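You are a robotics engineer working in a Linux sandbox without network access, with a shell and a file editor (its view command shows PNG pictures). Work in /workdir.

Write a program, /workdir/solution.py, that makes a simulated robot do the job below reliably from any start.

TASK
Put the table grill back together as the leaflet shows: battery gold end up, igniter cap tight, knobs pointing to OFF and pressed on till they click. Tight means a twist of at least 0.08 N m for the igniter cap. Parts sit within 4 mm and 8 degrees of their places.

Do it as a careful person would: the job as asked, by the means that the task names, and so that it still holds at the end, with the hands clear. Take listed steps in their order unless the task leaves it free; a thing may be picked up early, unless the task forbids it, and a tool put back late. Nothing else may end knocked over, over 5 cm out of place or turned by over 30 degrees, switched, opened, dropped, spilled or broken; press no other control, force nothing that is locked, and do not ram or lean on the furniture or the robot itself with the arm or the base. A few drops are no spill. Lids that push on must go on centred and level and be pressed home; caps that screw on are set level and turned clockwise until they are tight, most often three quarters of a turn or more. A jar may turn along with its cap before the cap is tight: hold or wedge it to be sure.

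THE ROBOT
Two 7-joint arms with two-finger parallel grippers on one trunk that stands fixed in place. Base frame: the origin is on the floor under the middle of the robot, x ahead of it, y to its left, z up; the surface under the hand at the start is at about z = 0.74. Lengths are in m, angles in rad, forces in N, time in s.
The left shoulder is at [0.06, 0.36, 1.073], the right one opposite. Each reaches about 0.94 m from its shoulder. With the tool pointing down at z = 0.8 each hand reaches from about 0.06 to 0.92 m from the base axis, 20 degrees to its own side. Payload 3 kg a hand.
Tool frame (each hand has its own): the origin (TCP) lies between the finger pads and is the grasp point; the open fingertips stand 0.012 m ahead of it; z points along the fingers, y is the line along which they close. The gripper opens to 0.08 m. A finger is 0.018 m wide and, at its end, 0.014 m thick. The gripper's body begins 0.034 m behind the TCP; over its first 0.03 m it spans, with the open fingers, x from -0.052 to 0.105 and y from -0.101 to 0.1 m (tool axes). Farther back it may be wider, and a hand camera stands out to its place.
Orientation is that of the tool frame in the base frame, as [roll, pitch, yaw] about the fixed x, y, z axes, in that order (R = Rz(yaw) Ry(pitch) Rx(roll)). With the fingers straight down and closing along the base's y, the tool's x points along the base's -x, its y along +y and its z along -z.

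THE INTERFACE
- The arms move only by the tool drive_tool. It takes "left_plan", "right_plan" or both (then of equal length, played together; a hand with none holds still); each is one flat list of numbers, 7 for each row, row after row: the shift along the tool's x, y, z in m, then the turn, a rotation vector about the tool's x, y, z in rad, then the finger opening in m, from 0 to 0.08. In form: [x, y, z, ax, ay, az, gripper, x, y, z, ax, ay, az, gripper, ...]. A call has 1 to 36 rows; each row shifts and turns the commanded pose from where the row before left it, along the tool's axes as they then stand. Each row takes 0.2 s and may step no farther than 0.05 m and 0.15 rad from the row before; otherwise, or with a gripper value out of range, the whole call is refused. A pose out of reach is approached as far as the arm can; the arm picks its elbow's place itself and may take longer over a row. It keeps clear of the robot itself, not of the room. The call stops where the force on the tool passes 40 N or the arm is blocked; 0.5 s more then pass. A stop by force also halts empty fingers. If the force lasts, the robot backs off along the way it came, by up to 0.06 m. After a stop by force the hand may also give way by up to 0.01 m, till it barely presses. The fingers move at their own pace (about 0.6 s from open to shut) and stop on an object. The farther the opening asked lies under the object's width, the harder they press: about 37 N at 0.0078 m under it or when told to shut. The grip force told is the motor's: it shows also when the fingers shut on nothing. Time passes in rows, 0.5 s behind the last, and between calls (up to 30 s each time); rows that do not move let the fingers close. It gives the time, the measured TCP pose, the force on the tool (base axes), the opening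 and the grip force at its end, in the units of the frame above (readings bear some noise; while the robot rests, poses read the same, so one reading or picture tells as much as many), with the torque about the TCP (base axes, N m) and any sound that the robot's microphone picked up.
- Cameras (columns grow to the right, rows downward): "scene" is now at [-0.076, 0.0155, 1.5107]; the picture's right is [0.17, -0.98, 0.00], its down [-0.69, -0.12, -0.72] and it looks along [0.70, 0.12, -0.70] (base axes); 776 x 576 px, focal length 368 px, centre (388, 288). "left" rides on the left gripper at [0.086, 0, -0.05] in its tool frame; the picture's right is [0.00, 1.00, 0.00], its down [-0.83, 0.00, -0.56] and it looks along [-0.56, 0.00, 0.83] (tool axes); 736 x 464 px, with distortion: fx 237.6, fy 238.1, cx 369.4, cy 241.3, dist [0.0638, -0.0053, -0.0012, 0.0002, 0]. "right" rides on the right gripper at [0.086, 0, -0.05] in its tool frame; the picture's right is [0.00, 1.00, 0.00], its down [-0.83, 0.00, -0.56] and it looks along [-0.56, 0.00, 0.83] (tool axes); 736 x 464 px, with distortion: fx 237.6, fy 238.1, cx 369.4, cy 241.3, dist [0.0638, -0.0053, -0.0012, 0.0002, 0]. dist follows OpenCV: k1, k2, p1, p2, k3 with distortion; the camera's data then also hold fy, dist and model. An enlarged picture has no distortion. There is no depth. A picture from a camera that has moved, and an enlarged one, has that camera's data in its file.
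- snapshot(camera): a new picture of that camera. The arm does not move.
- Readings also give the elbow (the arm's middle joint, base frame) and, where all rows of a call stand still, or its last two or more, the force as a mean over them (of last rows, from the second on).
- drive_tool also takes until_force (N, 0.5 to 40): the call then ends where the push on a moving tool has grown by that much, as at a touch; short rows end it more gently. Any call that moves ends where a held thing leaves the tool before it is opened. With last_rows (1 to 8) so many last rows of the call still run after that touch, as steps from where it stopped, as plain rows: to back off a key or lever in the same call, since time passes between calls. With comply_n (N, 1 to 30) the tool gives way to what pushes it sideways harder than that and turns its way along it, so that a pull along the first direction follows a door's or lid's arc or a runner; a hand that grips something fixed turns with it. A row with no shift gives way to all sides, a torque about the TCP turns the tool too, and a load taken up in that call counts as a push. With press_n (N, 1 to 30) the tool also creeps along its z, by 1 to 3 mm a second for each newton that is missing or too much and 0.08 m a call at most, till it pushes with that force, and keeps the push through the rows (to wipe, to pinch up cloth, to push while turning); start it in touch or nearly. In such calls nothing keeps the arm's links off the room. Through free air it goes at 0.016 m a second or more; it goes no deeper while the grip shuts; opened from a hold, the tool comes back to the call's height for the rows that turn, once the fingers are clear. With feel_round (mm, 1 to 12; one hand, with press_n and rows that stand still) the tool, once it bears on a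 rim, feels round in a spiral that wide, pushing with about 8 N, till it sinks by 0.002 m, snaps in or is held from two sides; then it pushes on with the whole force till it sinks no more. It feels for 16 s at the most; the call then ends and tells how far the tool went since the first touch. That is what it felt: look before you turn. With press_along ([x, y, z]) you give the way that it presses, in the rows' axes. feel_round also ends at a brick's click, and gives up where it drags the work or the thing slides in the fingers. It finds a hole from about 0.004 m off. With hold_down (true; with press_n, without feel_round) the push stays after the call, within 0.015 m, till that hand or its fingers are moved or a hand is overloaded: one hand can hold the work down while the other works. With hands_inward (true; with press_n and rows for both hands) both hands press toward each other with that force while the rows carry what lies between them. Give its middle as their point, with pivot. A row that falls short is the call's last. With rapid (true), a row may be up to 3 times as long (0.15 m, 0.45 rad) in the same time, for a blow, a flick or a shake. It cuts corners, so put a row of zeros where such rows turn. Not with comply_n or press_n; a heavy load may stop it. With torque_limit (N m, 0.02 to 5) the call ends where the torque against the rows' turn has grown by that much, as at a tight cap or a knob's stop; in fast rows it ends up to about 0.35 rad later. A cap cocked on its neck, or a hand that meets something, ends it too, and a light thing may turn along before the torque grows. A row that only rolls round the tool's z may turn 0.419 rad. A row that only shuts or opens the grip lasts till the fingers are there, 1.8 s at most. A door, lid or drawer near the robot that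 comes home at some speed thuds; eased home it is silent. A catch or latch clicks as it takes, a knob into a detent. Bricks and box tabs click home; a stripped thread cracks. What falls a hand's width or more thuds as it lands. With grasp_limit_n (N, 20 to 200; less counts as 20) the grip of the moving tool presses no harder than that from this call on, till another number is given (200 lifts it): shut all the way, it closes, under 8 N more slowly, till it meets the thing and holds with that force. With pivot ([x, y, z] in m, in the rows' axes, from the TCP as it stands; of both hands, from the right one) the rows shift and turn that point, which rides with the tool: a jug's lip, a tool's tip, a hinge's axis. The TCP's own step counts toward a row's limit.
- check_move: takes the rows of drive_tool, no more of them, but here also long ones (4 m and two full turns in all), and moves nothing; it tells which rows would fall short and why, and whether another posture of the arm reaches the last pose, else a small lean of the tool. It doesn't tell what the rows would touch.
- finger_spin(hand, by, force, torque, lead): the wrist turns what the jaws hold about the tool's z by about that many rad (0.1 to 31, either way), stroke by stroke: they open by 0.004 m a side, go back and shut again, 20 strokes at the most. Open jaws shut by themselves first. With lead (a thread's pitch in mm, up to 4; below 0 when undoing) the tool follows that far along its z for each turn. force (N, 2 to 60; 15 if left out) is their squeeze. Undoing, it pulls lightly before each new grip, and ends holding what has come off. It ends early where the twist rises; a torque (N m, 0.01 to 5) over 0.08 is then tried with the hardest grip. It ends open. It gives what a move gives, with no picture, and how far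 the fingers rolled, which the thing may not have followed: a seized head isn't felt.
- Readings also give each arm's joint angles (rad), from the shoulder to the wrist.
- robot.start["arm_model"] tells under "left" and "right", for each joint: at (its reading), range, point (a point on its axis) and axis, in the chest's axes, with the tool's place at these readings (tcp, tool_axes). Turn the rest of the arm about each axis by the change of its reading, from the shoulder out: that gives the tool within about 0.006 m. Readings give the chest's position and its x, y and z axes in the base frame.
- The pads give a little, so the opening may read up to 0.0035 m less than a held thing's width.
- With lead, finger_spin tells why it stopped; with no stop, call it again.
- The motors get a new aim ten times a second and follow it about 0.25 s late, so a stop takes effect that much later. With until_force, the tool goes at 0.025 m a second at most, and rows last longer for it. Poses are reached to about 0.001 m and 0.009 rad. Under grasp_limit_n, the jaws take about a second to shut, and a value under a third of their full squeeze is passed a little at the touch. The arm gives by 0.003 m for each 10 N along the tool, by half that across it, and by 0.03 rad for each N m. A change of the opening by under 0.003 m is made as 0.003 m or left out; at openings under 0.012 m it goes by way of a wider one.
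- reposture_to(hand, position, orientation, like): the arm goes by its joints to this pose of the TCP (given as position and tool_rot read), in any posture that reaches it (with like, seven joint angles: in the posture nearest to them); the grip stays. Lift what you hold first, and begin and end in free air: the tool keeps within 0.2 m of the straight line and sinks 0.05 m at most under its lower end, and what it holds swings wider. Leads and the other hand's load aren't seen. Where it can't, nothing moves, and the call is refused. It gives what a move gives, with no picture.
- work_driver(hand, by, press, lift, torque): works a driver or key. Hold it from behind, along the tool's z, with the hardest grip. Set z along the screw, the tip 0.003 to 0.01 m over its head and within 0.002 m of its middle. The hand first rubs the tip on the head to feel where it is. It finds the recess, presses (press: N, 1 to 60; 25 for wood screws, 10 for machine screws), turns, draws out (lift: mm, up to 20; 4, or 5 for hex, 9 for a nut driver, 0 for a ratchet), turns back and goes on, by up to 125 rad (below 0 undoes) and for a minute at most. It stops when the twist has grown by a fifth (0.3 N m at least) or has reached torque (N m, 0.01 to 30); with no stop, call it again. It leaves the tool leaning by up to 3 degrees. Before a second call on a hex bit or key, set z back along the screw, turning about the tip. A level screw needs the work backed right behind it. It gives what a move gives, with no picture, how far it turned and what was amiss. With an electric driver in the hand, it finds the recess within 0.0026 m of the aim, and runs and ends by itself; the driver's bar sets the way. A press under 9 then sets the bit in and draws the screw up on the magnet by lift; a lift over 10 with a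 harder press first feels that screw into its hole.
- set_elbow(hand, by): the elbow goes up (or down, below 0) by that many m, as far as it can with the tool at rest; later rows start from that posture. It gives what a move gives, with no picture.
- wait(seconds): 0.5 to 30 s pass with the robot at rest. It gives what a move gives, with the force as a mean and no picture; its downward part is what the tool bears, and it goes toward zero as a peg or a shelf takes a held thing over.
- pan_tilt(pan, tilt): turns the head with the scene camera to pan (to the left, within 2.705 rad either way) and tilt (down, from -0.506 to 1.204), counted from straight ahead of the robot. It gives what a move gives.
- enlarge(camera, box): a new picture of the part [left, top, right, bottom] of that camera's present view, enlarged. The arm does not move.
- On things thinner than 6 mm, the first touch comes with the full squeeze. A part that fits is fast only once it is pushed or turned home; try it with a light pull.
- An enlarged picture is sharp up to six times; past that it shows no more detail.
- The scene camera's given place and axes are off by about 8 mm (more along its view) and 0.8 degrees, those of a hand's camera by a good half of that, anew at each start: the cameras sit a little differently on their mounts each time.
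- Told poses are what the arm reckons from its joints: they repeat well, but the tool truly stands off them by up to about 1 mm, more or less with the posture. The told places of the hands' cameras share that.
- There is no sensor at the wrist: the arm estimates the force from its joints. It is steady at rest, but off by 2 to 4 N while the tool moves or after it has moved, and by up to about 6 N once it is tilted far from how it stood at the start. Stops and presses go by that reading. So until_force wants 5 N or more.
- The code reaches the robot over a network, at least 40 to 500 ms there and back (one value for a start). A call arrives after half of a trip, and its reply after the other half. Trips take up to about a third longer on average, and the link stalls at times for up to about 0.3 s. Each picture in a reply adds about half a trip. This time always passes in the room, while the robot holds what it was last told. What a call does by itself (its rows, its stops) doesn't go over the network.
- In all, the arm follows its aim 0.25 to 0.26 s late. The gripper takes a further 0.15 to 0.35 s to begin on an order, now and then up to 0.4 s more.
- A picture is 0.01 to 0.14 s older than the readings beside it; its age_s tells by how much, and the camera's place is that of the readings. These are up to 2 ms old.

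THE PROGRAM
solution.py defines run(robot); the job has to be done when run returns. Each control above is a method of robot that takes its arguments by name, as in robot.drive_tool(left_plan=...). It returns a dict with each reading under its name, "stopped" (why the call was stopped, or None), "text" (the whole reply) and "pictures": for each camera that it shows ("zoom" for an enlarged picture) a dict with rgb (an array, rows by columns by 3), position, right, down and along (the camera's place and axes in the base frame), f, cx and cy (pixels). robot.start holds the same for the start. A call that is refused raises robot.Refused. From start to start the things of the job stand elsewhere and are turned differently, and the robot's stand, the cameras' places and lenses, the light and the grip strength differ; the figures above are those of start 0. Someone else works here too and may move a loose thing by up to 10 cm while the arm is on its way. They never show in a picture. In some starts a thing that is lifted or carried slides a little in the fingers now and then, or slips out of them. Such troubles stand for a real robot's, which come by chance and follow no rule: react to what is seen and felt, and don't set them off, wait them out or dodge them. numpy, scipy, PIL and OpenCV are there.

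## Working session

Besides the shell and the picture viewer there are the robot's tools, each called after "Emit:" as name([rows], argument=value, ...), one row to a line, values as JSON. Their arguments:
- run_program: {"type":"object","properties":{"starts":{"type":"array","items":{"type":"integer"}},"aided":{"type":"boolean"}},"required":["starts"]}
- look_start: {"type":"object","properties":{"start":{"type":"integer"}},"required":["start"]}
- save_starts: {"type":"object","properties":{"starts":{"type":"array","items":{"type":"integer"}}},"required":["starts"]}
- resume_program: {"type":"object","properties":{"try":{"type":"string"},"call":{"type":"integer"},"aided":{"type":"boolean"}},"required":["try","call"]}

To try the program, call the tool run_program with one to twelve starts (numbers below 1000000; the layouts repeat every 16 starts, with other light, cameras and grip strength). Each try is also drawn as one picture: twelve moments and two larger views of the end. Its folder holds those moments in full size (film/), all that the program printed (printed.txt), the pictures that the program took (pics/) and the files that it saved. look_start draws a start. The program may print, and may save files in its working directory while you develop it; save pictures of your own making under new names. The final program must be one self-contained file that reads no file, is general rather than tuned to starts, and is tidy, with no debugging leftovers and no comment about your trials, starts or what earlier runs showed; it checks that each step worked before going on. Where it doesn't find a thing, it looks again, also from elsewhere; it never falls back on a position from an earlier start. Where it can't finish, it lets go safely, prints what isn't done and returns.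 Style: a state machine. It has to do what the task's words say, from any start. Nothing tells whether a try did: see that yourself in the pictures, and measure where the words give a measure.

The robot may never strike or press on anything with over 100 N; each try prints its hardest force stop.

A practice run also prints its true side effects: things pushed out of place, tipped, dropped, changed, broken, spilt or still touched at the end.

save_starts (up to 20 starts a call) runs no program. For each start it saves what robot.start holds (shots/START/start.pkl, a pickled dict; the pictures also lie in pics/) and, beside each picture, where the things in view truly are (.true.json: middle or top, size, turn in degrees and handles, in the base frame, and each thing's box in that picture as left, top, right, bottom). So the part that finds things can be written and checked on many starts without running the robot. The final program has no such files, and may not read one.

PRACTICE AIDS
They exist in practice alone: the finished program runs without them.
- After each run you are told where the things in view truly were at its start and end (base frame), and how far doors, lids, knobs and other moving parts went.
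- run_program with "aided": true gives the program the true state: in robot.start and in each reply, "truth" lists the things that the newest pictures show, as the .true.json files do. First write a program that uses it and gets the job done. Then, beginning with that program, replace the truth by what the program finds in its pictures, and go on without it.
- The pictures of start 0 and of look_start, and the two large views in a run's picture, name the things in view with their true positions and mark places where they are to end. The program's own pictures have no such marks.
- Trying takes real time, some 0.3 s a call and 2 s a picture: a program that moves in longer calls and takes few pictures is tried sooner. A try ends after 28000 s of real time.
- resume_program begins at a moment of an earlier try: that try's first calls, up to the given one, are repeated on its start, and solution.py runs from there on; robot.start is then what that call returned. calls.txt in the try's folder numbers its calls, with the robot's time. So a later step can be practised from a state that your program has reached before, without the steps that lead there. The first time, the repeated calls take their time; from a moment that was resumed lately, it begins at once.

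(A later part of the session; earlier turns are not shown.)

```bash
cd /workdir && cat src/40_planner.py
```

```text
# ---------------------------------------------------------------- reach and room

SIDES = {"left": 1, "right": -1}
FULL_REACH = 0.712  # from the shoulder to the wrist, just short of a straight arm
MARGINS = (2, 4, 7, 12, 25)  # mm of room to the side
CRAMPED = np.array([2.5, 1.0, 0.4, 0.1, 0.0])  # what it costs to have no more than that
ELBOW_ROOM = 0.2  # what lies this near to a part may be in its way
DETOUR = 3.0  # what it costs to lay a part down on the way


def shoulder(hand):
    return np.array([0.06, 0.36 * SIDES[hand], 1.073])


def wrist(hand, tools):
    along = tools[:, :3, 2]
    line = tools[:, :3, 3] - 0.207 * along - shoulder(hand)
    return shoulder(hand) + line - 0.088 * unit(line - along * (line * along).sum(1, keepdims=True))


def stretch(hand, tools):
    return np.linalg.norm(wrist(hand, tools) - shoulder(hand), axis=1)


def headings(hand, tools):
    """Which way the arm points, and how far the hand is turned against it, within the last joint's range."""
    line = tools[:, :3, 3] - shoulder(hand)
    bearing = np.arctan2(line[:, 1], line[:, 0]) - SIDES[hand] * math.pi / 4
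    return bearing, wrap(np.arctan2(-tools[:, 0, 1], tools[:, 1, 1]) - bearing)


def reach_cost(hand, tools):
    """How awkward each pose, and the way straight up from it, is for the arm; infinite where it cannot get."""
    length = np.maximum(stretch(hand, tools), stretch(hand, frame([0, 0, 0.07]) @ tools))
    turn = np.abs(headings(hand, tools)[1])
    inline = (unit(wrist(hand, tools) - shoulder(hand)) * tools[:, :3, 2]).sum(1)
    cost = (np.maximum(length - 0.67, 0) / 0.04) ** 2 + 0.05 * turn + 3 * np.maximum(turn - 2.4, 0)
    cost += 8 * np.maximum(inline - 0.55, 0)
    return np.where((length < FULL_REACH) & (turn < 2.74) & (inline < 0.8), cost, np.inf)


class Relief:
    """How high things stand at each millimetre of the table, widened by each of the MARGINS."""

    CORNER, SIZE = np.array([0.3, -0.8]), np.array([1000, 1800])

    def __init__(self, things):
        heights = np.full(self.SIZE.prod(), TABLE_Z, np.float32)
        for thing in things:
            points, normals, _ = thing.kind.shape.surface(2 * MM)
            points = apply(thing.pose, points[normals @ thing.pose[2, :3] > 0.02])
            np.maximum.at(heights, self.cells(points), np.float32(points[:, 2]))
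        layers = [heights.reshape(self.SIZE)]
        for more in np.diff((0,) + MARGINS):
            layers.append(cv2.dilate(layers[-1], np.uint8(np.hypot(*np.ogrid[-more:more + 1, -more:more + 1])
                                                          < more + 0.3)))
        self.heights = cv2.merge(layers[1:]).reshape(-1, len(MARGINS))

    def cells(self, points):
        x, y = (np.clip((points[..., k] - self.CORNER[k]) / MM, 0, self.SIZE[k] - 1).astype(int) for k in (0, 1))
        return x * self.SIZE[1] + y

    def overlap(self, points):
        """How far each set of points would have to rise to be clear, for each margin."""
        return (self.heights[self.cells(points)] - np.float32(points[..., 2:])).max(-2)

    def rise(self, hull, poses):
        """The same for a body at poses that differ only by shifts and by turns about the vertical."""
        points = hull[0][hull[1] @ poses[0, 2, :3] < -0.02]
        return self.overlap(points @ poses[:, :3, :3].transpose(0, 2, 1) + poses[:, None, :3, 3])

    def hand_rise(self, hand, tools, opening):
        under = np.vstack([circle(radius, -75, count=24) for radius in (20, 45, 70, 95, 120)]) * MM
        return np.maximum(self.rise(hand_hull(round(opening / MM)), tools),
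                          self.overlap(wrist(hand, tools)[:, None] + under)[:, 3:4])


def route(hand, start, end, opening, relief, load=None):
    """Poses that lead up, across and down, clear of everything. load is a held shape and its pose in the tool."""
    def numbers(pose):
        _, roll, lean = Rotation.from_matrix(pose[:3, :3] @ FINGERS_DOWN).as_euler("ZXY")
        return np.r_[pose[:3, 3], sum(headings(hand, pose[None]))[0], roll, -lean]

    a, b = numbers(start), numbers(end)
    count = 2 + int(max(np.linalg.norm((b - a)[:3]) / 0.04, np.abs(b - a)[3:].sum() / 0.14))
    for _ in range(3):
        tools = np.array([tool_pose(row[:3], *row[3:]) for row in np.linspace(a, b, count)])
        inward = unit((shoulder(hand) - wrist(hand, tools)) * [1, 1, 0])
        tools[:, :3, 3] += inward * np.maximum(stretch(hand, tools) - FULL_REACH, 0)[:, None]
        cruise = TABLE_Z + 0.085
        for tool in tools[:, None]:
            rise = relief.hand_rise(hand, tool, opening)[0, -1]
            if load:
                rise = max(rise, relief.rise(load[0].surface(6 * MM), tool @ load[1])[0, -1])
            cruise = max(cruise, tool[0, 2, 3] + rise + 0.018)
        if cruise < min(a[2], b[2]) + 2 * MM:
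            break
        a[2], b[2] = max(a[2], cruise), max(b[2], cruise)
    return [tools[0], *tools, tools[-1], end]


# ---------------------------------------------------------------- choosing hands and grips

@dataclass
class Stand:
    """A way for a hand to hold a part that lies at a pose, raised as far as the hand needs."""
    cost: float
    pose: np.ndarray
    rise: float = 0.0
    seat: Seat = None  # if the part is fitted there
    raked: Thing = None  # if the part is a grate that draws this thing along from there,
    pull: np.ndarray = None  # by so much


@dataclass
class Move:
    thing: Thing
    hand: str
    grip: Grip
    pick: Stand
    place: Stand

    @property
    def cost(self):
        return self.grip.cost + self.pick.cost + self.place.cost


def without(things, *left_out):
    return [thing for thing in things if thing not in left_out]


def on_table(thing):
    return corners_of(thing)[:, 2].min() < TABLE_Z + 0.015


def release_opening(grip):
    return max(grip.width + (4 if grip.width > 45 * MM else 6) * MM, 13 * MM)


def rate(relief, hand, grip, poses, opening, drop=0.0):
    """The cost of holding a part at each of the poses, and how far over it the hand has to stop."""
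    tools = poses @ grip.pose
    cost, rise = reach_cost(hand, tools), np.zeros(len(poses))
    near = np.flatnonzero(np.isfinite(cost))
    if len(near):
        rises = np.maximum(relief.hand_rise(hand, tools[near], opening), 0)
        costs = np.where(rises <= drop, CRAMPED + rises / (12 * MM), np.inf)
        cost[near] += costs.min(1)
        rise[near] = rises[np.arange(len(near)), costs.argmin(1)]
    return cost, rise


def stands(relief, kind, pose, choice, drop=0.0, seat=None):
    """The best Stand for each hand and grip (of a choice) that can take a part from a pose, or put it in a seat there."""
    poses, found = np.array(kind.likes(pose)), {}
    for hand, grip in itertools.product(SIDES, choice):
        if pose[2, :3] @ grip.pose[:3, 2] < (-0.999 if seat and kind is CAP else -0.55):
            cost, rise = rate(relief, hand, grip, poses, release_opening(grip) if seat else grip.opening, drop)
            best = cost.argmin()
            if np.isfinite(cost[best]):
                found[hand, grip] = Stand(cost[best], poses[best], rise[best], seat)
    return found


def spare_depth(thing):
    """By how much the fingers may stay short of their proper depth on a part. That is for parts in the grill."""
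    return min(thing.kind.drop, 6 * MM) * (not on_table(thing))


def cheapest(options):
    return min((stand.cost + grip.cost for (_, grip), stand in options.items()), default=np.inf)


def shortlist(options):
    """The cheapest few of each family of grips."""
    families = {}
    for hand, grip in sorted(options, key=lambda key: key[1].cost + options[key].cost):
        family = hand, *np.rint(grip.pose[:3, 1]), round(2 * grip.pose[2, 0])
        families.setdefault(family, (hand, grip))
    return list(families.values())[:6]


@functools.cache
def sole(kind, spacing):
    """Points all over the oblong that a part takes up on the table."""
    low, high = kind.shape.low / MM, kind.shape.high / MM
    return box(low[0], high[0], low[1], high[1], 1, 2).surface(spacing)


def free_poses(relief, outline, kind, yaws):
    """Upright poses on the table with room all round."""
    low, high = np.maximum(outline.min(0), Relief.CORNER), np.minimum(outline.max(0), [0.95, 1.0])
    places = [place for place in itertools.product(*map(np.arange, low, high, (0.015, 0.02)))
              if within(outline, place) > 0.02 + 0.5 * kind.shape.high[:2].max()]
    poses = np.tile([frame([0, 0, TABLE_Z], yaw) for yaw in yaws], (len(places), 1, 1))
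    poses[:, :2, 3] = np.repeat(places, len(yaws), axis=0)
    return poses[relief.rise(sole(kind, 20 * MM), poses)[:, 3] < 0]


def relay_move(relief, outline, thing, picks, places, shunned=()):
    """A move to a spot on the table from which the part can be taken as the places need. Returns it and its cost."""
    if not picks or not places:
        return None, np.inf
    kind, both = thing.kind, (picks, places)
    yaws = np.arange(24) * math.pi / 12
    poses = free_poses(relief, outline, kind, yaws[:24 // min(kind.turns, 2)])
    for other in shunned:
        poses = poses[np.linalg.norm(poses[:, :3, 3] - other.pose[:3, 3], axis=1) > 1.2 * ELBOW_ROOM]
    flips = [frame(yaw=yaw) for yaw in (0, math.pi)[:kind.turns]]
    keys = [list(itertools.product(shortlist(options), flips)) for options in both]

    def costs(how):
        return [np.array([options[hand, grip].cost + grip.cost + how(hand, grip, poses @ flip)
                          for (hand, grip), flip in some]) for options, some in zip(both, keys)]

    rough = sum(cost.min(0) for cost in costs(lambda hand, grip, poses: reach_cost(hand, poses @ grip.pose)))
    rough += np.linalg.norm(poses[:, :3, 3] - thing.pose[:3, 3], axis=1)
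    order = np.argsort(rough)[:np.isfinite(rough).sum()]
    candidates, best = poses, (None, np.inf)
    for batch in np.array_split(order, len(order) // 200 + 1):
        if not len(batch) or rough[batch[0]] > best[1] - 0.5:
            break
        poses = candidates[batch]
        down, up = costs(lambda hand, grip, poses: rate(relief, hand, grip, poses, grip.opening)[0])
        total = down.min(0) + up.min(0) + np.linalg.norm(poses[:, :3, 3] - thing.pose[:3, 3], axis=1)
        spot_number = total.argmin()
        if total[spot_number] < best[1]:
            key, flip = keys[0][down[:, spot_number].argmin()]
            best = Move(thing, *key, picks[key], Stand(0.0, poses[spot_number] @ flip)), total[spot_number]
    return best


def ways_out(relief, outline, thing):
    """Straight tracks along the table to where a part can be gripped, the best for each bearing, with their costs."""
    kind, lengths, found = thing.kind, np.arange(18) * 0.012, []
    easy = sorted(kind.grips, key=lambda grip: grip.cost)[:16]
    for bearing in np.arange(36) * 10 * DEG:
        poses = np.array([shifted(thing.pose, length * math.cos(bearing), length * math.sin(bearing))
                          for length in lengths])
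        clear = relief.rise(sole(kind, 5 * MM), poses) < 0
        free = [number == 0 or clear[number, min(number // 2, 2)] and within(outline, pose[:3, 3]) > 0.06
                for number, pose in enumerate(poses)]
        poses = poses[:(free + [False]).index(False)]
        after = np.min([grip.cost + rate(relief, hand, grip, poses @ flip, grip.opening)[0]
                        for hand, grip, flip in itertools.product(SIDES, easy, kind.likes(np.eye(4)))], axis=0)
        costs = after[1:] + after[:-1] + 3 * lengths[1:len(poses)]
        if np.isfinite(costs).any():
            found.append((costs.min(), poses[:costs.argmin() + 2]))
    return sorted(found, key=lambda way: way[0])


def touches(relief, thing):
    """The best ways, as hands and grips, to set shut fingertips into a part."""
    found = []
    for hand, top in itertools.product(SIDES, thing.kind.tops):
        top, costs = apply(thing.pose, np.array(top) * MM), {}
        bearing = math.atan2(*(top - shoulder(hand))[1::-1])
        for roll, lean, spin in itertools.product(range(-24, 25, 12), range(0, 31, 6), range(0, 360, 15)):
            tilt = math.hypot(roll, lean)
            tool = tool_pose(top, bearing, roll * DEG, lean * DEG) @ frame([0, 0, -TIP - 0.2 * tilt * MM], spin * DEG)
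            touch = Grip(inv(thing.pose) @ tool, 0.0, 0.0, tilt / 10)
            costs[touch] = touch.cost + rate(relief, hand, touch, thing.pose[None], 0)[0][0]
        found += [(hand, touch) for touch in sorted(costs, key=costs.get)[:40] if np.isfinite(costs[touch])]
    return found


def slide_move(relief, thing, ways):
    """A slide along one of the ways, under the shut fingertips."""
    moves = []
    for (cost, track), (hand, touch) in itertools.product(ways[:8], touches(relief, thing)):
        lever, ahead = touch.pose[:3, 3] * [1, 1, 0], unit(apply(inv(track[0]), track[-1, :3, 3]))
        swerve = (1.2 * np.linalg.norm(lever) - lever @ ahead) / 0.02
        moves.append(Move(thing, hand, touch, Stand(rate(relief, hand, touch, track, 0)[0].max(), track[0]),
                          Stand(cost + swerve, track[-1])))
    return min((move for move in moves if np.isfinite(move.cost)), key=lambda move: move.cost, default=None)


def strokes(thing, cost, track, slope):
    """Strokes along a track for a grate that slopes down to its end +x, which dips in behind the part."""
    pull, points = (track[-1] - track[0])[:3, 3], corners_of(thing) - [*thing.pose[:2, 3], TABLE_Z]
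    back, height = -unit(pull), min(13 * MM, 0.55 * points[:, 2].max())
    behind = (points @ back + np.maximum((points[:, 2] - height - 3 * MM) / math.tan(slope), 7 * MM)).max() + 7 * MM
    edge = frame([*thing.pose[:2, 3] + behind * back[:2], TABLE_Z + height], math.atan2(back[1], back[0]), slope)
    return [Stand(cost + abs(aside) / 70, edge @ frame([-GRATE_SHAPE.high[0], aside * MM, 0]),
                  raked=thing, pull=pull - 0.01 * back) for aside in range(-28, 29, 7)]


def rake_stands(relief, thing, ways):
    """The best stroke for each hand and grip with which a grate can draw a part along one of the ways."""
    found, shares = {}, np.linspace(0, 1, 6)
    for slope in (20 * DEG, 27 * DEG, 34 * DEG):
        plans = [stroke for cost, track in ways for stroke in strokes(thing, cost, track, slope)]
        poses = np.array([[shifted(plan.pose, *share * plan.pull) for share in shares] for plan in plans])
        room = np.array([np.where(relief.rise(GRATE_SHAPE.surface(6 * MM), path).max(0) < 0, CRAMPED, np.inf).min()
                         + plan.cost for plan, path in zip(plans, poses)])
        clear = np.flatnonzero(np.isfinite(room))
        for hand, grip in itertools.product(SIDES, RAKE_GRIPS if len(clear) else ()):
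            flip = frame(yaw=math.pi * (grip.pose[0, 2] < 0))
            costs = rate(relief, hand, grip, poses[clear].reshape(-1, 4, 4) @ flip, grip.width)[0]
            costs = room[clear] + costs.reshape(len(clear), -1).max(1)
            if costs.min() < (found[hand, grip].cost if (hand, grip) in found else np.inf):
                plan = plans[clear[costs.argmin()]]
                found[hand, grip] = replace(plan, cost=costs.min(), pose=plan.pose @ flip)
    return found


def bring(things, loose, outline, places):
    """A move that takes one of some loose parts, all alike, to its place, or else makes that possible."""
    if not loose or not places:
        return None
    kind, reliefs = loose[0].kind, {thing: Relief(without(things, thing)) for thing in loose}
    choice = list(dict.fromkeys(kind.grips + [grip for _, grip in places]))
    picks = {thing: stands(reliefs[thing], kind, thing.pose, choice, spare_depth(thing)) for thing in loose}
    direct = min((Move(thing, *key, pick, places[key]) for thing in loose for key, pick in picks[thing].items()
                  if key in places), key=lambda move: move.cost, default=None)
    if direct and direct.cost < cheapest(places) + DETOUR:
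        return direct
    for thing in sorted(loose, key=lambda thing: cheapest(picks[thing])):
        holds = picks[thing] or stands(reliefs[thing], kind, thing.pose, kind.makeshifts, spare_depth(thing))
        relay, cost = relay_move(reliefs[thing], outline, thing, holds, places)
        if direct and direct.cost < cost + DETOUR / 2:
            return direct
        if relay:
            return relay
    for thing in sorted(filter(on_table, loose), key=lambda thing: thing.pose[0, 3]):
        ways = ways_out(reliefs[thing], outline, thing)
        rakes = [other for other in things if other.kind is GRATE and kind is not GRATE and on_table(other)]
        if move := ways and (slide_move(reliefs[thing], thing, ways)
                             or bring(things, rakes, outline, rake_stands(reliefs[thing], thing, ways))):
            return move
    return None


def make_room(things, loose, outline):
    """A move that takes the nearest other part away from loose ones that cannot be got at."""
    def nearness(other):
        return min(np.linalg.norm((other.pose - thing.pose)[:3, 3]) for thing in loose)

    for other in sorted(without(things, *loose), key=nearness):
        if nearness(other) < ELBOW_ROOM and on_table(other) and other.kind is not BATTERY:
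            relief = Relief(without(things, other))
            picks = stands(relief, other.kind, other.pose, other.kind.grips)
            if move := relay_move(relief, outline, other, picks, picks, loose)[0]:
                return move
    return None


def next_move(things, loose, outline, goals):
    """Picks the hardest of the seats (goals maps them to poses) and a move that brings a loose part nearer to it."""
    kind, relief = loose[0].kind, Relief(without(things, *loose))
    options = [stands(relief, kind, goal, kind.grips, kind.drop, seat) for seat, goal in goals.items()]
    places = max(filter(None, options), key=cheapest, default=None)
    return places and (bring(things, loose, outline, places) or make_room(things, loose, outline))
```

```bash
cd /workdir && cat src/60_job.py
```

```text
# ---------------------------------------------------------------- what is known of the table

WORKTOP = [[x, y, z] for x, z in ((0.5, TABLE_Z), (1.15, 1.05)) for y in (-0.6, 0.85)]
UNITS = np.array([0.5 * MM] * 3 + [0.002] * 3)


class Bench:
    """The grill, its seats, and all things as they were last seen."""

    def __init__(self):
        self.grill, self.seats = Thing(GRILL, np.eye(4)), leaflet_seats()
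        self.things, self.outline = [self.grill], None

    def fitted(self):
        return [self.grill] + [seat.thing for seat in self.seats if seat.thing]

    def loose(self):
        return [thing for thing in self.things if thing not in self.fitted()]

    def strays(self):
        """Loose parts that lie in or on the grill."""
        return [thing for thing in self.loose() if corners_of(thing)[:, 2].min() > TABLE_Z + 0.015]

    def besides(self, thing):
        return [other for other in self.things if other is not thing]

    def missing(self):
        kinds = [GRILL, LEAFLET, HOLDER] + [seat.kind for seat in self.seats]
        for thing in self.things:
            kinds.remove(thing.kind)
        return kinds

    def goal(self, seat, near=None):
        """A seat's pose; of those that are as good, the one nearest to a given pose."""
        pose = (seat.within.thing if seat.within else self.grill).pose @ seat.pose
        return pose if near is None else min(seat.kind.likes(pose), key=lambda like: apart(like, near)[1])

    def refit(self, view, thing, spans, slack=np.zeros(6), hand=None, pivot=None, least=0.6):
        """Brings a thing's pose up to date from a picture. Returns whether it was found."""
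        blockers = bodies(self.besides(thing)) + ([hand.body] if hand else [])
        pose, support = fit(view, thing.kind.shape, thing.pose, spans, slack, blockers, pivot)
        if support >= least:
            change = pose @ inv(thing.pose)
            for rider in self.fitted() if thing is self.grill else [thing]:
                rider.pose = change @ rider.pose
        return support >= least

    def follow(self, view, thing, hand, shift, turn, least=0.6):
        """The same for a thing that can only have slid and turned on what it rests on."""
        turn *= thing.kind.turns <= 4 or tilt_of(thing.pose) > 0.5
        return self.refit(view, thing, [shift, shift, 0, 0, 0, turn], [0, 0, 0.5 * MM, 0, 0, 0], hand, least=least)


def align_mount(hand, grill, pads, sightings):
    """Finds the camera's mount and the grill's pose that explain how the pads and the grill were seen."""
    def poses(values):
        return nudge(values[:6]), grill.pose @ frame(values[6:9], values[9])

    def misses(values):
        (mount, pose), lift = poses(values), frame([0, 0, 0.07])
        return np.concatenate([twist_of(inv(pose @ lift) @ told @ mount @ seen @ lift) / UNITS
                               for told, seen in sightings] + [(pads[0] @ mount @ pads[1])[:3, 3] / (0.2 * MM)])

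    guess = np.r_[twist_of(hand.camera.mount), np.zeros(4)]
    hand.camera.mount, grill.pose = poses(least_squares(misses, guess, loss="soft_l1").x)


# ---------------------------------------------------------------- the job

CAP_TORQUE = 0.2  # N m; tight is 0.08


class Assembly:
    """A state machine: each state does one step, checks it, and returns the next state or raises Trouble."""

    def __init__(self, robot):
        self.link, self.bench = Link(robot), Bench()
        self.scene = Camera(self.link, "scene")
        self.hands = {name: Hand(self.link, name) for name in SIDES}
        self.uncalibrated = [*self.hands.values(), self.scene]
        self.move = self.hand = self.thing = None
        self.held = None  # the pose of the part in the tool's axes
        self.patience, self.moves_left, self.bumps = 25, 90, 0

    def run(self):
        state = self.find_grill
        while state and self.patience > -4:
            try:
                state = state()
            except Trouble as trouble:
                print(f"{state.__name__}: {trouble}")
                state, self.patience = self.recover, self.patience - 1
        undone = [seat.kind.name for seat in self.bench.seats if not seat.thing]
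        print(f"Not fitted: {', '.join(undone)}." if undone else "The grill is put together.")

    # ---- states that look

    def find_grill(self):
        self.park(*self.hands.values())
        chart = Chart(self.scene.look(WORKTOP), 1)
        found = spot(chart, [GRILL], [], chart.table_outline(), (0.02, 0.015, 0.02))
        if not found:
            raise Trouble("the grill is not in sight")
        foot = chart.ground(chart.project(found[0].pose[:3, 3]), TABLE_Z)[0]
        self.bench.grill.pose = frame(foot, yaw_of(found[0].pose))
        return self.calibrate_hand

    def calibrate_hand(self):
        """Finds how a hand's camera is mounted, from its pads and from three views of the grill."""
        hand, grill, sightings = self.uncalibrated[0], self.bench.grill, []
        if hand is self.scene:
            return self.calibrate_scene
        side, place = SIDES[hand.name], grill.pose[:3, 3] + [-0.07, 0, 0.18]
        line = (place - shoulder(hand.name)) * [1, 1, 0]
        place -= unit(line) * max(np.linalg.norm(line) - 0.76, 0)
        for heading, lean in ((0.7, 0), (-0.2, 0.35), (-1.3, 0)):
            self.go(hand, tool_pose(place, side * heading, lean=lean), 0.02)
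            if not sightings:
                shape, tool = hand.body
                view = hand.look(apply(tool, shape.points), 0.02)
                seen, support = fit(view, shape, tool, [0.018] * 3 + [0] * 3, [0] * 3 + [0.015] * 3, pivot=tool)
                if support < 0.6:
                    raise Trouble(f"the {hand.name} camera does not show the fingers")
                pads = inv(tool) @ view.told, inv(view.pose) @ seen
                hand.camera.mount = inv(pads[1] @ pads[0])
            view = hand.look(corners_of(grill), 0.02)
            reach = 0.008 if sightings else 0.05
            seen, support = fit(view, GRILL_SHAPE, grill.pose, [reach, reach, 0.008, 0, 0, 0.06],
                                [0, 0, 0, 0.03, 0.03, 0], [hand.body])
            if support < 0.65:
                raise Trouble(f"the {hand.name} camera does not show the grill")
            sightings.append((view.told, inv(view.pose) @ seen))
            align_mount(hand, grill, pads, sightings)
        self.uncalibrated.remove(hand)
        return self.calibrate_hand

    def calibrate_scene(self):
        self.park(*self.hands.values())
        view = self.scene.look(corners_of(self.bench.grill), 0.04)
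        seen, support = fit(view, GRILL_SHAPE, self.bench.grill.pose, [0.045, 0.045, 0.04, 0, 0, 0.05],
                            [0, 0, 0, 0.02, 0.02, 0])
        if support < 0.65:
            raise Trouble("the scene camera does not show the grill where the hands saw it")
        self.scene.mount = inv(view.told) @ self.bench.grill.pose @ inv(seen) @ view.pose
        self.uncalibrated.remove(self.scene)
        return self.survey

    def survey(self):
        """Finds all things on the table anew, with the arms out of the way."""
        bench = self.bench
        self.park(*self.hands.values())
        if not bench.refit(self.scene.look(corners_of(bench.grill), 0.1), bench.grill, [0.11, 0.11, 0, 0, 0, 0.3]):
            raise Trouble("the grill is not in sight")
        chart = Chart(self.scene.look(WORKTOP), 1)
        bench.outline, bench.things = chart.table_outline(), bench.fitted() + bench.strays()
        bench.things += spot(chart, [LEAFLET], bench.things, bench.outline, (0.02, 0.02, 0))
        low, high = bench.outline[:, 1].min() + 0.2, bench.outline[:, 1].max() - 0.2
        for y in np.linspace(low, high, math.ceil((high - low) / 0.28) + 1):
            view = self.scene.look([[0.5, y, TABLE_Z], [1.02, y, TABLE_Z + 0.04],
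                                    [0.75, y - 0.24, TABLE_Z], [0.75, y + 0.24, TABLE_Z]])
            bench.things += spot(Chart(view), bench.missing(), bench.things, bench.outline)
        return self.choose

    # ---- states that move a part

    def choose(self):
        bench = self.bench
        empty = [seat for seat in bench.seats if not seat.thing]
        self.moves_left, self.bumps = self.moves_left - 1, 0
        if not empty or self.moves_left < 0 or self.patience <= 0:
            return self.finish
        kind = empty[0].kind
        loose = bench.strays()[:1] or [thing for thing in bench.loose() if thing.kind is kind]
        if not loose:
            raise Trouble(f"no {kind.name} is in sight")
        self.move = next_move(bench.things, loose, bench.outline,
                              {seat: bench.goal(seat) for seat in empty if seat.kind is loose[0].kind})
        if not self.move:
            raise Trouble(f"there is no way to move a {kind.name}")
        self.hand, self.thing = self.hands[self.move.hand], self.move.thing
        self.thing.pose = self.move.pick.pose
        return self.approach

    def approach(self):
        """Goes over the part and looks where exactly it and its neighbours lie."""
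        bench, hand, thing, grip = self.bench, self.hand, self.thing, self.move.grip
        self.go(hand, shifted(thing.pose @ grip.pose, z=0.065), grip.opening)
        view = hand.look(corners_of(thing), 0.05)
        if not bench.follow(view, thing, hand, 0.009, 0.08):
            bench.things.remove(thing)
            raise Trouble(f"the {thing.kind.name} is no longer where it was")
        for other in bench.loose():
            if other is not thing and other.kind is not LEAFLET and view.inside(view.project(corners_of(other))).all():
                bench.follow(view, other, hand, 0.009, 0.08)
        if np.isinf(rate(Relief(bench.besides(thing)), hand.name, grip, thing.pose[None], grip.opening)[0]):
            return self.choose
        return self.grasp if grip.width else self.slide

    def slide(self):
        """Draws the part along the table under the shut fingertips."""
        hand, thing, move = self.hand, self.thing, self.move
        if not hand.sink(thing.pose @ move.grip.pose, 3 * MM):
            raise Trouble(f"something is in the way over the {thing.kind.name}")
        hand.press(8)
        start = hand.pose
        hand.move(shifted(start, *(move.place.pose - thing.pose)[:2, 3]), step=0.008, press_n=8,
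                  press_along=[float(v) for v in -start[2, :3]])
        thing.pose = shifted(thing.pose, *(hand.pose - start)[:2, 3])
        hand.lift(0.065)
        if not self.bench.follow(hand.look(corners_of(thing), 0.04), thing, hand, 0.025, 0.5):
            raise Trouble(f"the {thing.kind.name} has not followed the fingertips")
        return self.choose

    def grasp(self):
        hand, thing, grip = self.hand, self.thing, self.move.grip
        if not hand.sink(thing.pose @ grip.pose, 0.02, 0):
            raise Trouble(f"something is in the way beside the {thing.kind.name}")
        hand.set_jaws(0, grasp_limit_n=20 if thing.kind is CUP else 200)
        if not self.holds():
            hand.set_jaws(grip.opening)
            raise Trouble(f"the {thing.kind.name} is not between the fingers")
        self.held = inv(grip.pose)
        if not hand.lift(0.04, 0.01):
            raise Trouble(f"the {thing.kind.name} has not come along")
        return self.carry

    def carry(self):
        """Takes the part over its place and looks how it sits in the fingers."""
        bench, hand, thing, move = self.bench, self.hand, self.thing, self.move
        relief, tool = Relief(bench.besides(thing)), move.place.pose @ inv(self.held)
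        rise = max(relief.hand_rise(hand.name, tool[None], hand.width)[0, 3] + 0.005, thing.kind.entry + 0.025,
                   relief.rise(thing.kind.shape.surface(6 * MM), move.place.pose[None])[0, 3] + 0.012)
        if not hand.travel(shifted(tool, z=rise), relief, load=(thing.kind.shape, self.held)) or not self.holds():
            raise Trouble(f"the {thing.kind.name} has not arrived")
        thing.pose = hand.pose @ self.held
        view = hand.look(corners_of(thing), 0.02)
        seen = any(bench.refit(view, thing, [shift, 0, shift, 0.03, turn, 0], [0, MM, 0, 0, 0, 0.02], hand, hand.pose, least)
                   for shift, turn, least in ((0.008, 0.15, 0.72), (0.018, 0.6, 0.6)))
        self.held = inv(hand.pose) @ thing.pose
        if move.seat and not seen:
            raise Trouble(f"the {thing.kind.name} has slipped in the fingers")
        return self.aim if move.seat else self.set_down

    def aim(self):
        """Looks where exactly the seat is, and whether the hand has room there as it holds the part now."""
        bench, hand, thing, move = self.bench, self.hand, self.thing, self.move
        view = hand.look([move.place.pose[:3, 3]], 0.13)
        if not bench.follow(view, bench.grill, hand, 0.005, 0.03, 0.5):
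            raise Trouble("the grill is no longer where it was")
        if move.seat.within:
            bench.follow(view, move.seat.within.thing, hand, 0.002, 0.01)
        goal, grip = bench.goal(move.seat, thing.pose), replace(move.grip, pose=inv(self.held))
        cost, rise = rate(Relief(bench.besides(thing)), hand.name, grip, goal[None], release_opening(grip), thing.kind.drop)
        distance, angle = apart(grip.pose, move.grip.pose)
        if np.isinf(cost[0]) and (distance > 3 * MM or angle > 0.04):
            raise Trouble(f"the {thing.kind.name} cannot be put in as it is held now")
        move.place = Stand(cost[0], goal, rise[0] if np.isfinite(cost[0]) else move.place.rise)
        return {CAP: self.set_cap_on, KNOB: self.press_knob_on}.get(thing.kind, self.set_down)

    def set_down(self):
        hand, move = self.hand, self.move
        tool, rise = move.place.pose @ inv(self.held), move.place.rise + 0.5 * MM
        hand.sink(tool, max(self.thing.kind.entry, rise) + 0.008, rise)
        if move.seat and hand.pose[2, 3] > tool[2, 3] + rise + 2.5 * MM and self.holds():
            self.bumps += 1
            if self.bumps < 3:
                return self.carry
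            hand.press(8, feel_round=3)
        return self.let_go

    def press_knob_on(self):
        hand, tool = self.hand, self.move.place.pose @ inv(self.held)
        hand.sink(tool, 0.02, 0.012)
        clicked = hand.press(8)
        if not clicked and hand.pose[2, 3] > tool[2, 3] + 5 * MM:
            clicked = hand.press(12, feel_round=3)
        if clicked or hand.press(18) or hand.press(30):
            return self.let_go
        self.bumps += 1
        if not hand.move(shifted(hand.pose, z=0.04), step=0.003, until_force=8):
            return self.let_go
        if self.bumps >= 3:
            raise Trouble("the knob does not click")
        return self.carry

    def set_cap_on(self):
        hand, tool = self.hand, self.move.place.pose @ inv(self.held)
        hand.sink(tool, 0.028, 0.013)
        hand.press(6)
        if hand.pose[2, 3] > tool[2, 3] + 9 * MM:
            self.bumps += 1
            if self.bumps >= 3:
                raise Trouble("the cap does not go onto its neck")
            return self.carry
        hand.set_jaws(release_opening(self.move.grip))
        self.held, self.thing.pose = None, shifted(self.move.place.pose, z=0.003)
        return self.screw_cap_down

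    def screw_cap_down(self):
        """Turns the cap in strokes that keep the fingers off the firebox, until it resists twice running."""
        hand, cap, seat = self.hand, self.thing, self.move.place.pose
        start, stalls = tool_pose(seat[:3, 3] + [0, 0, 0.028], yaw_of(self.bench.grill.pose) + 0.7), 0
        for _ in range(30):
            hand.move(start)
            reply = self.link.call("finger_spin", hand=hand.name, by=1.6, force=30, torque=CAP_TORQUE, lead=2)
            stalls = stalls + 1 if "twist" in (reply["stopped"] or "") else 0
            if stalls == 2:
                hand.move(start)
                hand.lift(0.06)
                cap.pose = seat
                return self.check
        raise Trouble("the cap does not get tight")

    def let_go(self):
        self.hand.set_jaws(release_opening(self.move.grip))
        self.held, self.thing.pose = None, self.move.place.pose
        self.hand.lift(0.065)
        return self.check

    def check(self):
        """Looks how the part has come to lie. It counts as fitted only if it is in its seat."""
        bench, hand, thing, move = self.bench, self.hand, self.thing, self.move
        view, turns = hand.look(corners_of(thing), 0.03), thing.kind.turns <= 4
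        if not any(bench.refit(view, thing, [shift, shift, 0.009, tilt, tilt, turn * turns], [0, 0, 0, 0.05, 0.05, 0], hand)
                   for shift, tilt, turn in ((0.005, 0, 0.1), (0.012, 0.3, 0.3))):
            bench.things.remove(thing)
            raise Trouble(f"the {thing.kind.name} is not where it was let go")
        distance, angle = apart(thing.pose, move.place.pose)
        if move.seat and distance < 3 * MM and angle < 4 * DEG:
            move.seat.thing = thing
        elif move.seat:
            print(f"The {thing.kind.name} lies {distance / MM:.1f} mm and {angle / DEG:.1f} degrees off its seat.")
        return self.choose

    # ---- states that get out of trouble, and the end

    def recover(self):
        """Has a part that is still held laid down on the table; then everything is looked at again."""
        bench, hand, thing, move = self.bench, self.hand, self.thing, self.move
        self.link.call("wait", seconds=1)
        if self.held is not None and self.holds():
            hold = {(hand.name, move.grip): move.pick}
            relay = relay_move(Relief(bench.besides(thing)), bench.outline, thing, hold, hold)[0]
            self.move = relay or replace(move, place=move.pick, seat=None)
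            return self.carry
        if self.held is not None:
            bench.things.remove(thing)
            self.held = None
        return self.finish if self.patience <= 0 else self.find_grill if self.uncalibrated else self.survey

    def finish(self):
        self.park(*self.hands.values())

    # ---- helpers

    def holds(self):
        return -4.5 * MM < self.hand.width - self.move.grip.width < 2.5 * MM and self.hand.width > MM

    def go(self, hand, target, opening=None):
        self.park(*(other for other in self.hands.values() if other is not hand))
        if not hand.travel(target, Relief(self.bench.things), opening):
            raise Trouble(f"the {hand.name} hand has not got where it should")

    def park(self, *hands):
        for hand in hands:
            if apart(hand.pose, hand.home)[0] > 0.03:
                hand.travel(hand.home, Relief(self.bench.things))


def run(robot):
    Assembly(robot).run()
```

```bash
cd /workdir && cat dev/hooks.py dev/build.py dev/lg.py dev/t_plan.py dev/t_no.py dev/t_re.py dev/sf.py dev/rl.py dev/lib.py dev/ed.py; ls data; ls; ls runs* | head -50
```

```text
# ---- DEV hooks
import pickle, time, os, traceback, copy
np.set_printoptions(precision=1, suppress=True, linewidth=220)
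_L = open("log.txt", "w"); _FITS = []; _TRUTH = {}; _STATES = []; _N = dict(pic=0, call=0)
def note(*a): print(*a, file=_L, flush=True)
_SH = {id(k.shape): k.name for k in (GRILL, LEAFLET, HOLDER, CUP, BURNER, TRAY, BRIQUETTE, GRATE, BATTERY, CAP, KNOB)}
_K = {k.name: k for k in (GRILL, LEAFLET, HOLDER, CUP, BURNER, TRAY, BRIQUETTE, GRATE, BATTERY, CAP, KNOB)}
def _sn(shape): return _SH.get(id(shape)) or round(2e3 * abs(shape.solids[1].corners[:, 1]).min())
_fit = fit
def fit(view, shape, pose, spans, slack=np.zeros(6), blockers=(), pivot=None):
    p, s = _fit(view, shape, pose, spans, slack, blockers, pivot)
    if traceback.extract_stack(limit=2)[0].name != "refined":
        pv = frame(apply(pose, shape.middle)) if pivot is None else pivot
        t = twist_of(inv(pv) @ p @ inv(pose) @ pv)
        note(f"   fit{len(_FITS)} pic{view.number} {_sn(shape)} s={s:.2f} mm", t[:3] * 1e3, "deg", t[3:] / DEG)
        _FITS.append(dict(pic=view.number, mount=inv(view.told) @ view.pose, shape=_sn(shape), guess=pose, spans=spans, slack=slack, pivot=pivot, blockers=[(_sn(a), b) for a, b in blockers], pose=p, support=s))
    return p, s
_look = Camera.look
def _look2(self, *a, **k):
    v = _look(self, *a, **k); _N["pic"] += 1; v.number = _N["pic"]; return v
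Camera.look = _look2
_call = Link.call
def _call2(self, control, **k):
    r = _call(self, control, **k); _N["call"] += 1
    if control == "enlarge" and "truth" in r: _TRUTH[_N["pic"] + 1] = r["truth"]
    if control not in ("enlarge",):
        h = k.get("hand") or ("left" if "left_plan" in k else "right")
        extra = [l for l in r["text"].split("\n") if not l.startswith(("left_", "right_", "time", "chest", "head", "truth"))]
        extra = [l for l in extra if l.strip()]
        opts = {a: b for a, b in k.items() if not a.endswith("plan") and a != "press_along"}
        if control != "wait": note(f"  c{_N['call']} t{r['time']:.0f} {h[0]} {len(k.get(h + '_plan', [])) // 7 or control} {opts or ''} z={(r[h + '_position'][2] - .74) * 1e3:.1f} w={r[h + '_gripper_width'] * 1e3:.1f} F", np.array(r[h + "_force"]), f"Tz={r[h + '_torque'][2]:.2f}", r["stopped"] or "", " | ".join(extra)[:400])
        elif "heard" in r["text"]: note("  wait", extra)
    return r
Link.call = _call2
_move = Hand.move
def _move2(self, *poses, **k):
    ok = _move(self, *poses, **k); e = (self.pose - poses[-1])[:3, 3] * 1e3; a = Rotation.from_matrix(self.pose[:3, :3] @ poses[-1][:3, :3].T).as_rotvec() * 1e3
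    note("     err", e, a.round()); return ok
Hand.move = _move2
def _show(m):
    def d(st):
        T = st.pose @ m.grip.pose; h, r, l = Rotation.from_matrix(T[:3, :3] @ FINGERS_DOWN).as_euler("ZXY", degrees=True); return f"({T[0,3]:.3f},{T[1,3]:.3f} h{h:.0f} c{st.cost:.1f})"
    h, r, l = Rotation.from_matrix(m.grip.pose[:3, :3] @ FINGERS_DOWN).as_euler("ZXY", degrees=True)
    return f"{m.thing.kind.name} {m.hand[0]} w{m.grip.width*1e3:.0f} l{-l:.0f} r{r:.0f} x{m.grip.pose[0,3]*1e3:.0f} {d(m.pick)}->{d(m.place)} up{m.place.rise*1e3:.0f} {'' if m.seat else 'RELAY'}"
def _snap(job):
    b = job.bench
    return dict(call=_N["call"], pic=_N["pic"], things=[(t.kind.name, t.pose) for t in b.things], seats=[b.things.index(s.thing) if s.thing else None for s in b.seats], outline=b.outline,
                mounts={c.name: c.mount for c in [job.scene] + [h.camera for h in job.hands.values()]}, openings={n: h.opening for n, h in job.hands.items()})
def _wrap(name):
    f = getattr(Assembly, name)
    @functools.wraps(f)
    def g(self):
        t0 = time.process_time(); note(f"{name.upper()} after call {_N['call']}")
        if name == "choose": _STATES.append(_snap(self))
        try: return f(self)
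        except Trouble as t: note("  TROUBLE", t); raise
        finally:
            if name == "choose" and self.move: note("  MOVE", _show(self.move), f"cpu {time.process_time() - t0:.0f}")
            if name in ("survey", "search"): note("  missing", [k.name for k in self.bench.missing()], [l for l in LOG if l[2] + l[3] > 0.9], f"cpu {time.process_time() - t0:.0f}"); LOG.clear()
    setattr(Assembly, name, g)
for _n, _f in list(vars(Assembly).items()):
    if callable(_f) and _f.__code__.co_argcount == 1 and _n not in ("run", "holds", "park") and not _n.startswith("_"): _wrap(_n)
RESUME = None
PATIENCE = AFTER = None
def run(robot):
    if RESUME:
        st = dict(robot.wait(seconds=0.5)); st["pictures"] = {c: robot.snapshot(camera=c)["pictures"][c] for c in ("scene", "left", "right")}; robot.start = st
    job = Assembly(robot)
    if PATIENCE: job.patience = PATIENCE
    if RESUME:
        s = pickle.loads(RESUME); b = job.bench; b.things = [Thing(_K[n], p) for n, p in s["things"]]; b.grill = b.things[0]; b.outline = s["outline"]; job.uncalibrated = []; _N["call"] = s["call"]
        for seat, i in zip(b.seats, s["seats"]): seat.thing = None if i is None else b.things[i]
        job.scene.mount = s["mounts"]["scene"]
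        for n, h in job.hands.items(): h.camera.mount, h.opening = s["mounts"][n], s["openings"][n]
        job.find_grill = job.choose
    try:
        job.run()
        g = job.bench.grill.pose
        job.scene.look(corners_of(job.bench.grill), 0.02); job.scene.look(apply(g, [[-0.086, 0.09, 0.07], [-0.086, -0.09, 0.07], [-0.2, 0, 0]]), 0.01)
        if AFTER: AFTER(job)
    except Exception: traceback.print_exc(file=_L); _L.flush(); raise
    finally:
        _STATES.append(_snap(job)); pickle.dump(dict(truth=_TRUTH, fits=_FITS, states=_STATES), open("dev.pkl", "wb"))
"""build.py [final] | [resume RUN CALL] [-p N] [-x extra.py]"""
import sys,glob,pickle,re
a=sys.argv[1:]
s=''.join(open(f).read() for f in sorted(glob.glob('/workdir/src/*.py')))
if 'final' in a:
    s=''.join(l for l in s.splitlines(True) if not l.rstrip().endswith('#DEV'))
    s=re.sub(r'\n{4,}','\n\n\n',s); s=re.sub(r'\n+(# -{20})',r'\n\n\n\1',s).rstrip()+'\n'
else:
    s+=open('/workdir/dev/hooks.py').read()
    if 'resume' in a:
        i=a.index('resume'); st=[x for x in pickle.load(open(glob.glob(f'/workdir/runs/{a[i+1]}*/dev.pkl')[0],'rb'))['states'] if x['call']==int(a[i+2])][0]
        s+=f'RESUME = {pickle.dumps(st)!r}\n'
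    if '-p' in a: s+=f'PATIENCE = {a[a.index("-p")+1]}\n'
    if '-x' in a: s+=open(a[a.index('-x')+1]).read()
compile(s,'solution.py','exec'); open('/workdir/solution.py','w').write(s); print(len(s.splitlines()),'lines')
"""lg.py RUN [from_call to_call]: short digest, or the full log between two calls"""
import sys,re,glob
for d in sorted(glob.glob(f'/workdir/runs/{sys.argv[1]}')):
    L=[re.sub(r' *(\| )?\w+ joints allow a turn about the tool.s z of: \[.*?\]','',l.rstrip()).replace("{'until_force': 8}",'uf').replace('. ','.0 ') for l in open(d+'/log.txt')]
    L=[re.sub(r' +',' ',l).replace('[ ','[').replace('-0.0','0').replace('0.0','0') for l in L]
    if len(sys.argv)>2:
        a,b=map(int,sys.argv[2:4]); c=0; o=''
        for l in L:
            m=re.match(r' c(\d+) ',l) or re.search(r'after call (\d+)',l)
            if m: c=int(m[1])
            if a<=c<=b: o+=(l if l.startswith(' err') else '\n'+l[:330])
        print(o)
    else:
        print('==',d); o=''; st=''; n=0
        for l in L:
            m=re.match(r'([A-Z_]+) after call (\d+)',l)
            if m: st=m[1]; c=m[2]; n=0
            elif l.startswith(' MOVE'): o+=f'\n{c} '+re.sub(r'\(.*\)','',l[6:]).replace('briquette','briq')
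            elif l.startswith(' fit') and not st.startswith('CALIB'):
                n+=1; m=re.search(r's=(\S+) mm \[(.*?)\] deg \[(.*?)\]',l); v=[float(x) for x in (m[2]+' '+m[3]).split()]
                if st=='APPROACH' and n>1: continue
                o+=f' |{st[:2]} {m[1][1:] if m[1][0]=="0" else m[1]}'+''.join(f' {k}{x:g}' for k,x in zip('xyzRPY',v) if abs(x)>=(3 if st=='APPROACH' else 1))
            elif l.startswith(' TROUBLE') or ('heard' in l and 'snap' not in l) or ('stopped' in l and 'twist' not in l) or 'Error' in l: o+='\n   !'+l[:200]
        print(o)
exec(open('/workdir/dev/lib.py').read())
K={k.name:k for k in(GRILL,LEAFLET,HOLDER,CUP,BURNER,TRAY,BRIQUETTE,GRATE,BATTERY,CAP,KNOB)}
def show(m):
    def d(p):
        T=p@m.grip.pose; h,r,l=Rotation.from_matrix(T[:3,:3]@FINGERS_DOWN).as_euler('ZXY',degrees=True); return f'({T[0,3]:.2f},{T[1,3]:.2f} h{h:.0f} l{-l:.0f})'
    s=f"{m.thing.kind.name[:5]} {m.hand[0]} w{m.grip.width*1e3:.0f} {d(m.pick.pose)}c{m.pick.cost:.1f}"
    return s+(f" RAKE {m.place.raked.kind.name[:5]} {d(m.place.pose)}c{m.place.cost:.1f} slope {tilt_of(m.place.pose)/DEG:.0f} pull {(m.place.pull[:2]*1e3).round()}" if m.place.raked else f"->{d(m.place.pose)}c{m.place.cost:.1f} {'' if m.place.seat else 'RELAY'}")
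def plan(out,things,say=print):
    G=things[0]; seats=leaflet_seats(); bad=0
    def goal(s): return (s.within.thing if s.within else G).pose@s.pose
    for it in range(45):
        todo=[s for s in seats if not s.thing]
        if not todo: break
        kind=todo[0].kind; loose=[t for t in things if t.kind is kind and not any(s.thing is t for s in seats)]; t1=time.time()
        m=next_move(things,loose,out,{s:goal(s) for s in todo if s.kind is kind})
        if not m: print('  NO MOVE',kind.name,[(t.pose[:2,3].round(3),round(yaw_of(t.pose)/DEG),apply(inv(G.pose),t.pose[:3,3]).round(3)) for t in loose]); bad+=1; pickle.dump((out,[(t.kind.name,t.pose) for t in things],things.index(loose[0])),open(f'/tmp/nomove{k}.pkl','wb')); todo[0].thing=loose[0]; loose[0].pose=goal(todo[0]); continue
        if m.cost>6 or m.grip not in m.thing.kind.grips or m.thing.kind is not kind: say('  ',show(m),round(time.time()-t1),'s')
        if m.place.raked: m.place.raked.pose=shifted(m.place.raked.pose,*(m.place.pull-.01*unit(m.place.pull)))
        else: m.thing.pose=m.place.pose
        if m.place.seat: m.place.seat.thing=m.thing
    return it,bad
if sys.argv[0].endswith('t_plan.py'):
  for k in sys.argv[1:]:
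    out,W=pickle.load(open(f'data/w{k}.pkl','rb')); t0=time.time(); print('== start',k)
    print('  moves,bad',plan(out,[Thing(K[n],p) for n,p in W]),'time',round(time.time()-t0))
exec(open('/workdir/dev/t_plan.py').read())
def top(out,things,mark=None,ways=()):
    h=Relief(things).heights[:,0].reshape(Relief.SIZE); im=cv2.applyColorMap(np.uint8(np.clip((h-.74)/.11,0,1)**.6*255),cv2.COLORMAP_VIRIDIS)
    px=lambda p:np.int32((np.asarray(p)[...,:2]-Relief.CORNER)*1e3)[...,::-1].copy()
    cv2.polylines(im,[px(out)],True,(255,255,255),2)
    if mark: cv2.circle(im,tuple(map(int,px(mark.pose[:3,3]))),6,(0,0,255),-1)
    for c,t in ways: cv2.polylines(im,[px(t[:,:3,3])],False,(0,128,255),1)
    y=int((things[0].pose[1,3]+.8)*1e3); return im[200:780,max(y-560,0):y+560][::-1,::-1]
ims=[]
for k in sys.argv[1:]:
    out,W,i=pickle.load(open(f'/tmp/nomove{k}.pkl','rb')); things=[Thing(K[n],p) for n,p in W]; t=things[i]
    ways=ways_out(Relief([u for u in things if u is not t]),out,t); print(k,'ways',len(ways))
    for g in things:
        if g.kind is GRATE:
            P=stands(Relief([u for u in things if u is not g]),GRATE,g.pose,RAKE_GRIPS); print('  picks',sorted({(h[0],round(math.asin(gr.pose[0,2])/DEG),'under' if gr.pose[2,0]<0 else 'top') for h,gr in P if abs(gr.pose[0,2])>.4}),len(P))
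    ims.append(top(out,things,t,ways))
sheet(ims,'pics/t.png',2,760,394,rot=False,names=sys.argv[1:])
"""refits logged cases with the present code: t_re.py RUNS KIND STATE [python expr for spans]"""
exec(open('/workdir/dev/rl.py').read())
import re,collections
np.set_printoptions(precision=1,suppress=True,linewidth=200)
def cases(runs,kinds,states):
    for d in sorted(glob.glob(f'/workdir/runs/{runs}')):
        R=Run(d.split('/')[-1]); T=pickle.load(open(d+'/dev.pkl','rb'))['truth']; st={}
        for l in open(d+'/log.txt'):
            if m:=re.match(r'([A-Z_]+) after',l): s=m[1]; n=0
            if m:=re.match(r' +fit(\d+)',l): n+=1; st[int(m[1])]=s[:3]+('+' if n>1 and s=='APPROACH' else '')
        for i,f in enumerate(R.fits):
            k=KINDS.get(f['shape'])
            if k and re.search(kinds,k.name) and re.fullmatch(states,st[i]):
                c=[np.array(t['centre']) for t in T.get(f['pic'],[]) if NAMES[t['name']] is k]; p=apply(f['pose'],k.shape.middle)
                yield R,i,f,k,st[i],(min(c,key=lambda t:np.linalg.norm(p-t))+[0,0,.0055*(k is GRILL)] if c else p)
if sys.argv[0].endswith('t_re.py'):
    E=collections.defaultdict(list); t0=time.time()
    for R,i,f,k,st,c in cases(*sys.argv[1:4]):
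        if f['support']<.45: continue
        s=list(f['spans']); kw=dict(spans=eval(sys.argv[4])) if len(sys.argv)>4 else {}
        p,su=R.refit(i,**kw); e=(apply(p,k.shape.middle)-c)*1e3
        if not R.name.endswith('013_start3'): E[k.name,st].append([*e,su*100])
        if np.linalg.norm(e)>2.6: print(R.name[4:],i,k.name,st,f"{f['support']:.2f}->{su:.2f}",e)
    for k,v in sorted(E.items()): print(k,len(v),np.mean(v,0),np.std(v,0),'min',round(np.min(v,0)[3]))
    print('time',round(time.time()-t0))
"""sf.py RUN:fit,fit,pPIC ... : draws fits (p = plain picture)"""
exec(open('/workdir/dev/rl.py').read())
ims=[];names=[]
for a in sys.argv[1:]:
    r,l=a.split(':'); R=Run(r)
    for i in l.split(','):
        im=R.view(int(i[1:])).rgb[...,::-1] if i[0]=='p' else R.draw(int(i),crop=False)
        ims.append(im[::-1,::-1] if im.shape[1]==736 else im); names.append(r+':'+i)
sheet(ims,'/workdir/pics/t.png',3 if len(ims)>4 else 2,*((520,330) if len(ims)>4 else (736,464)),rot=False,names=names)
exec(open('/workdir/dev/lib.py').read())
KINDS={k.name:k for k in(GRILL,LEAFLET,HOLDER,CUP,BURNER,TRAY,BRIQUETTE,GRATE,BATTERY,CAP,KNOB)}
def SH(n): return KINDS[n].shape if n in KINDS else hand_shape(n)
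class Run:
    def __init__(s,name):
        s.d=glob.glob(f'/workdir/runs/{name}')[0]; s.name=s.d.split('/')[-1]; x=pickle.load(open(s.d+'/dev.pkl','rb')); s.fits=x['fits']; s.states=x['states']; s.pics=sorted(glob.glob(s.d+'/pics/*zoom.png'),key=lambda f:int(f.split('/')[-1].split('_')[0]))
    def view(s,n,mount=np.eye(4)): return load(s.pics[n-1],mount)
    def case(s,i):
        f=s.fits[i]; return s.view(f['pic'],f['mount']),SH(f['shape']),f,[(SH(a),b) for a,b in f['blockers']]
    def refit(s,i,**k):
        v,sh,f,bl=s.case(i); f={**f,**k}; return fit([v],sh,f['guess'],f['spans'],f['slack'],bl,f['pivot'])
    def draw(s,i,pose=None,crop=True):
        v,sh,f,bl=s.case(i); return overlay(v,sh,f['pose'] if pose is None else pose,bl,crop=crop,gain=1.2)
import os; os.environ['OMP_NUM_THREADS']='1'
exec(open('/workdir/dev/shapefit.py').read())
for f in sorted(glob.glob('/workdir/src/*.py')): exec(compile(open(f).read(),f,'exec'))
import time
NAMES={'table grill':GRILL,'grease cup':CUP,'burner tube':BURNER,'briquette tray':TRAY,'cooking grate':GRATE,'ceramic briquette':BRIQUETTE}
def truths(T): return [Thing(NAMES[t['name']],frame(t['centre'][:2]+[.74],(t['yaw']+90)*DEG)) for t in T if t['name'] in NAMES]
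def sub(f,a,b,n=1):
    s=open(f).read(); assert a in s,(f,a); open(f,'w').write(s.replace(a,b,n))
def cut(f,a,b,new):
    """replace from the start of a up to (not including) b"""
    s=open(f).read(); i=s.index(a); j=s.index(b,i+1) if b else len(s); open(f,'w').write(s[:i]+new+s[j:])
mounts.pkl
s0.pkl
s1.pkl
s2.pkl
s3.pkl
s4.pkl
s5.pkl
s6.pkl
s7.pkl
smounts.pkl
src_013
w0.pkl
w1.pkl
w10.pkl
w11.pkl
w12.pkl
w13.pkl
w2.pkl
w3.pkl
w4.pkl
w5.pkl
w6.pkl
w7.pkl
w8.pkl
w9.pkl
data
dev
pics
runs
shots
solution.py
src
start0
002_start0
003_start0
004_start0
005_start0
006_start0
007_start0
008_start0
008_start1
008_start2
008_start3
008_start4
008_start5
008_start6
008_start7
009_start0
009_start4
009_start7
010_start7
011_start7
012_start7
013_start0
013_start1
013_start10
013_start11
013_start12
013_start13
013_start2
013_start3
013_start5
013_start6
013_start8
013_start9
```

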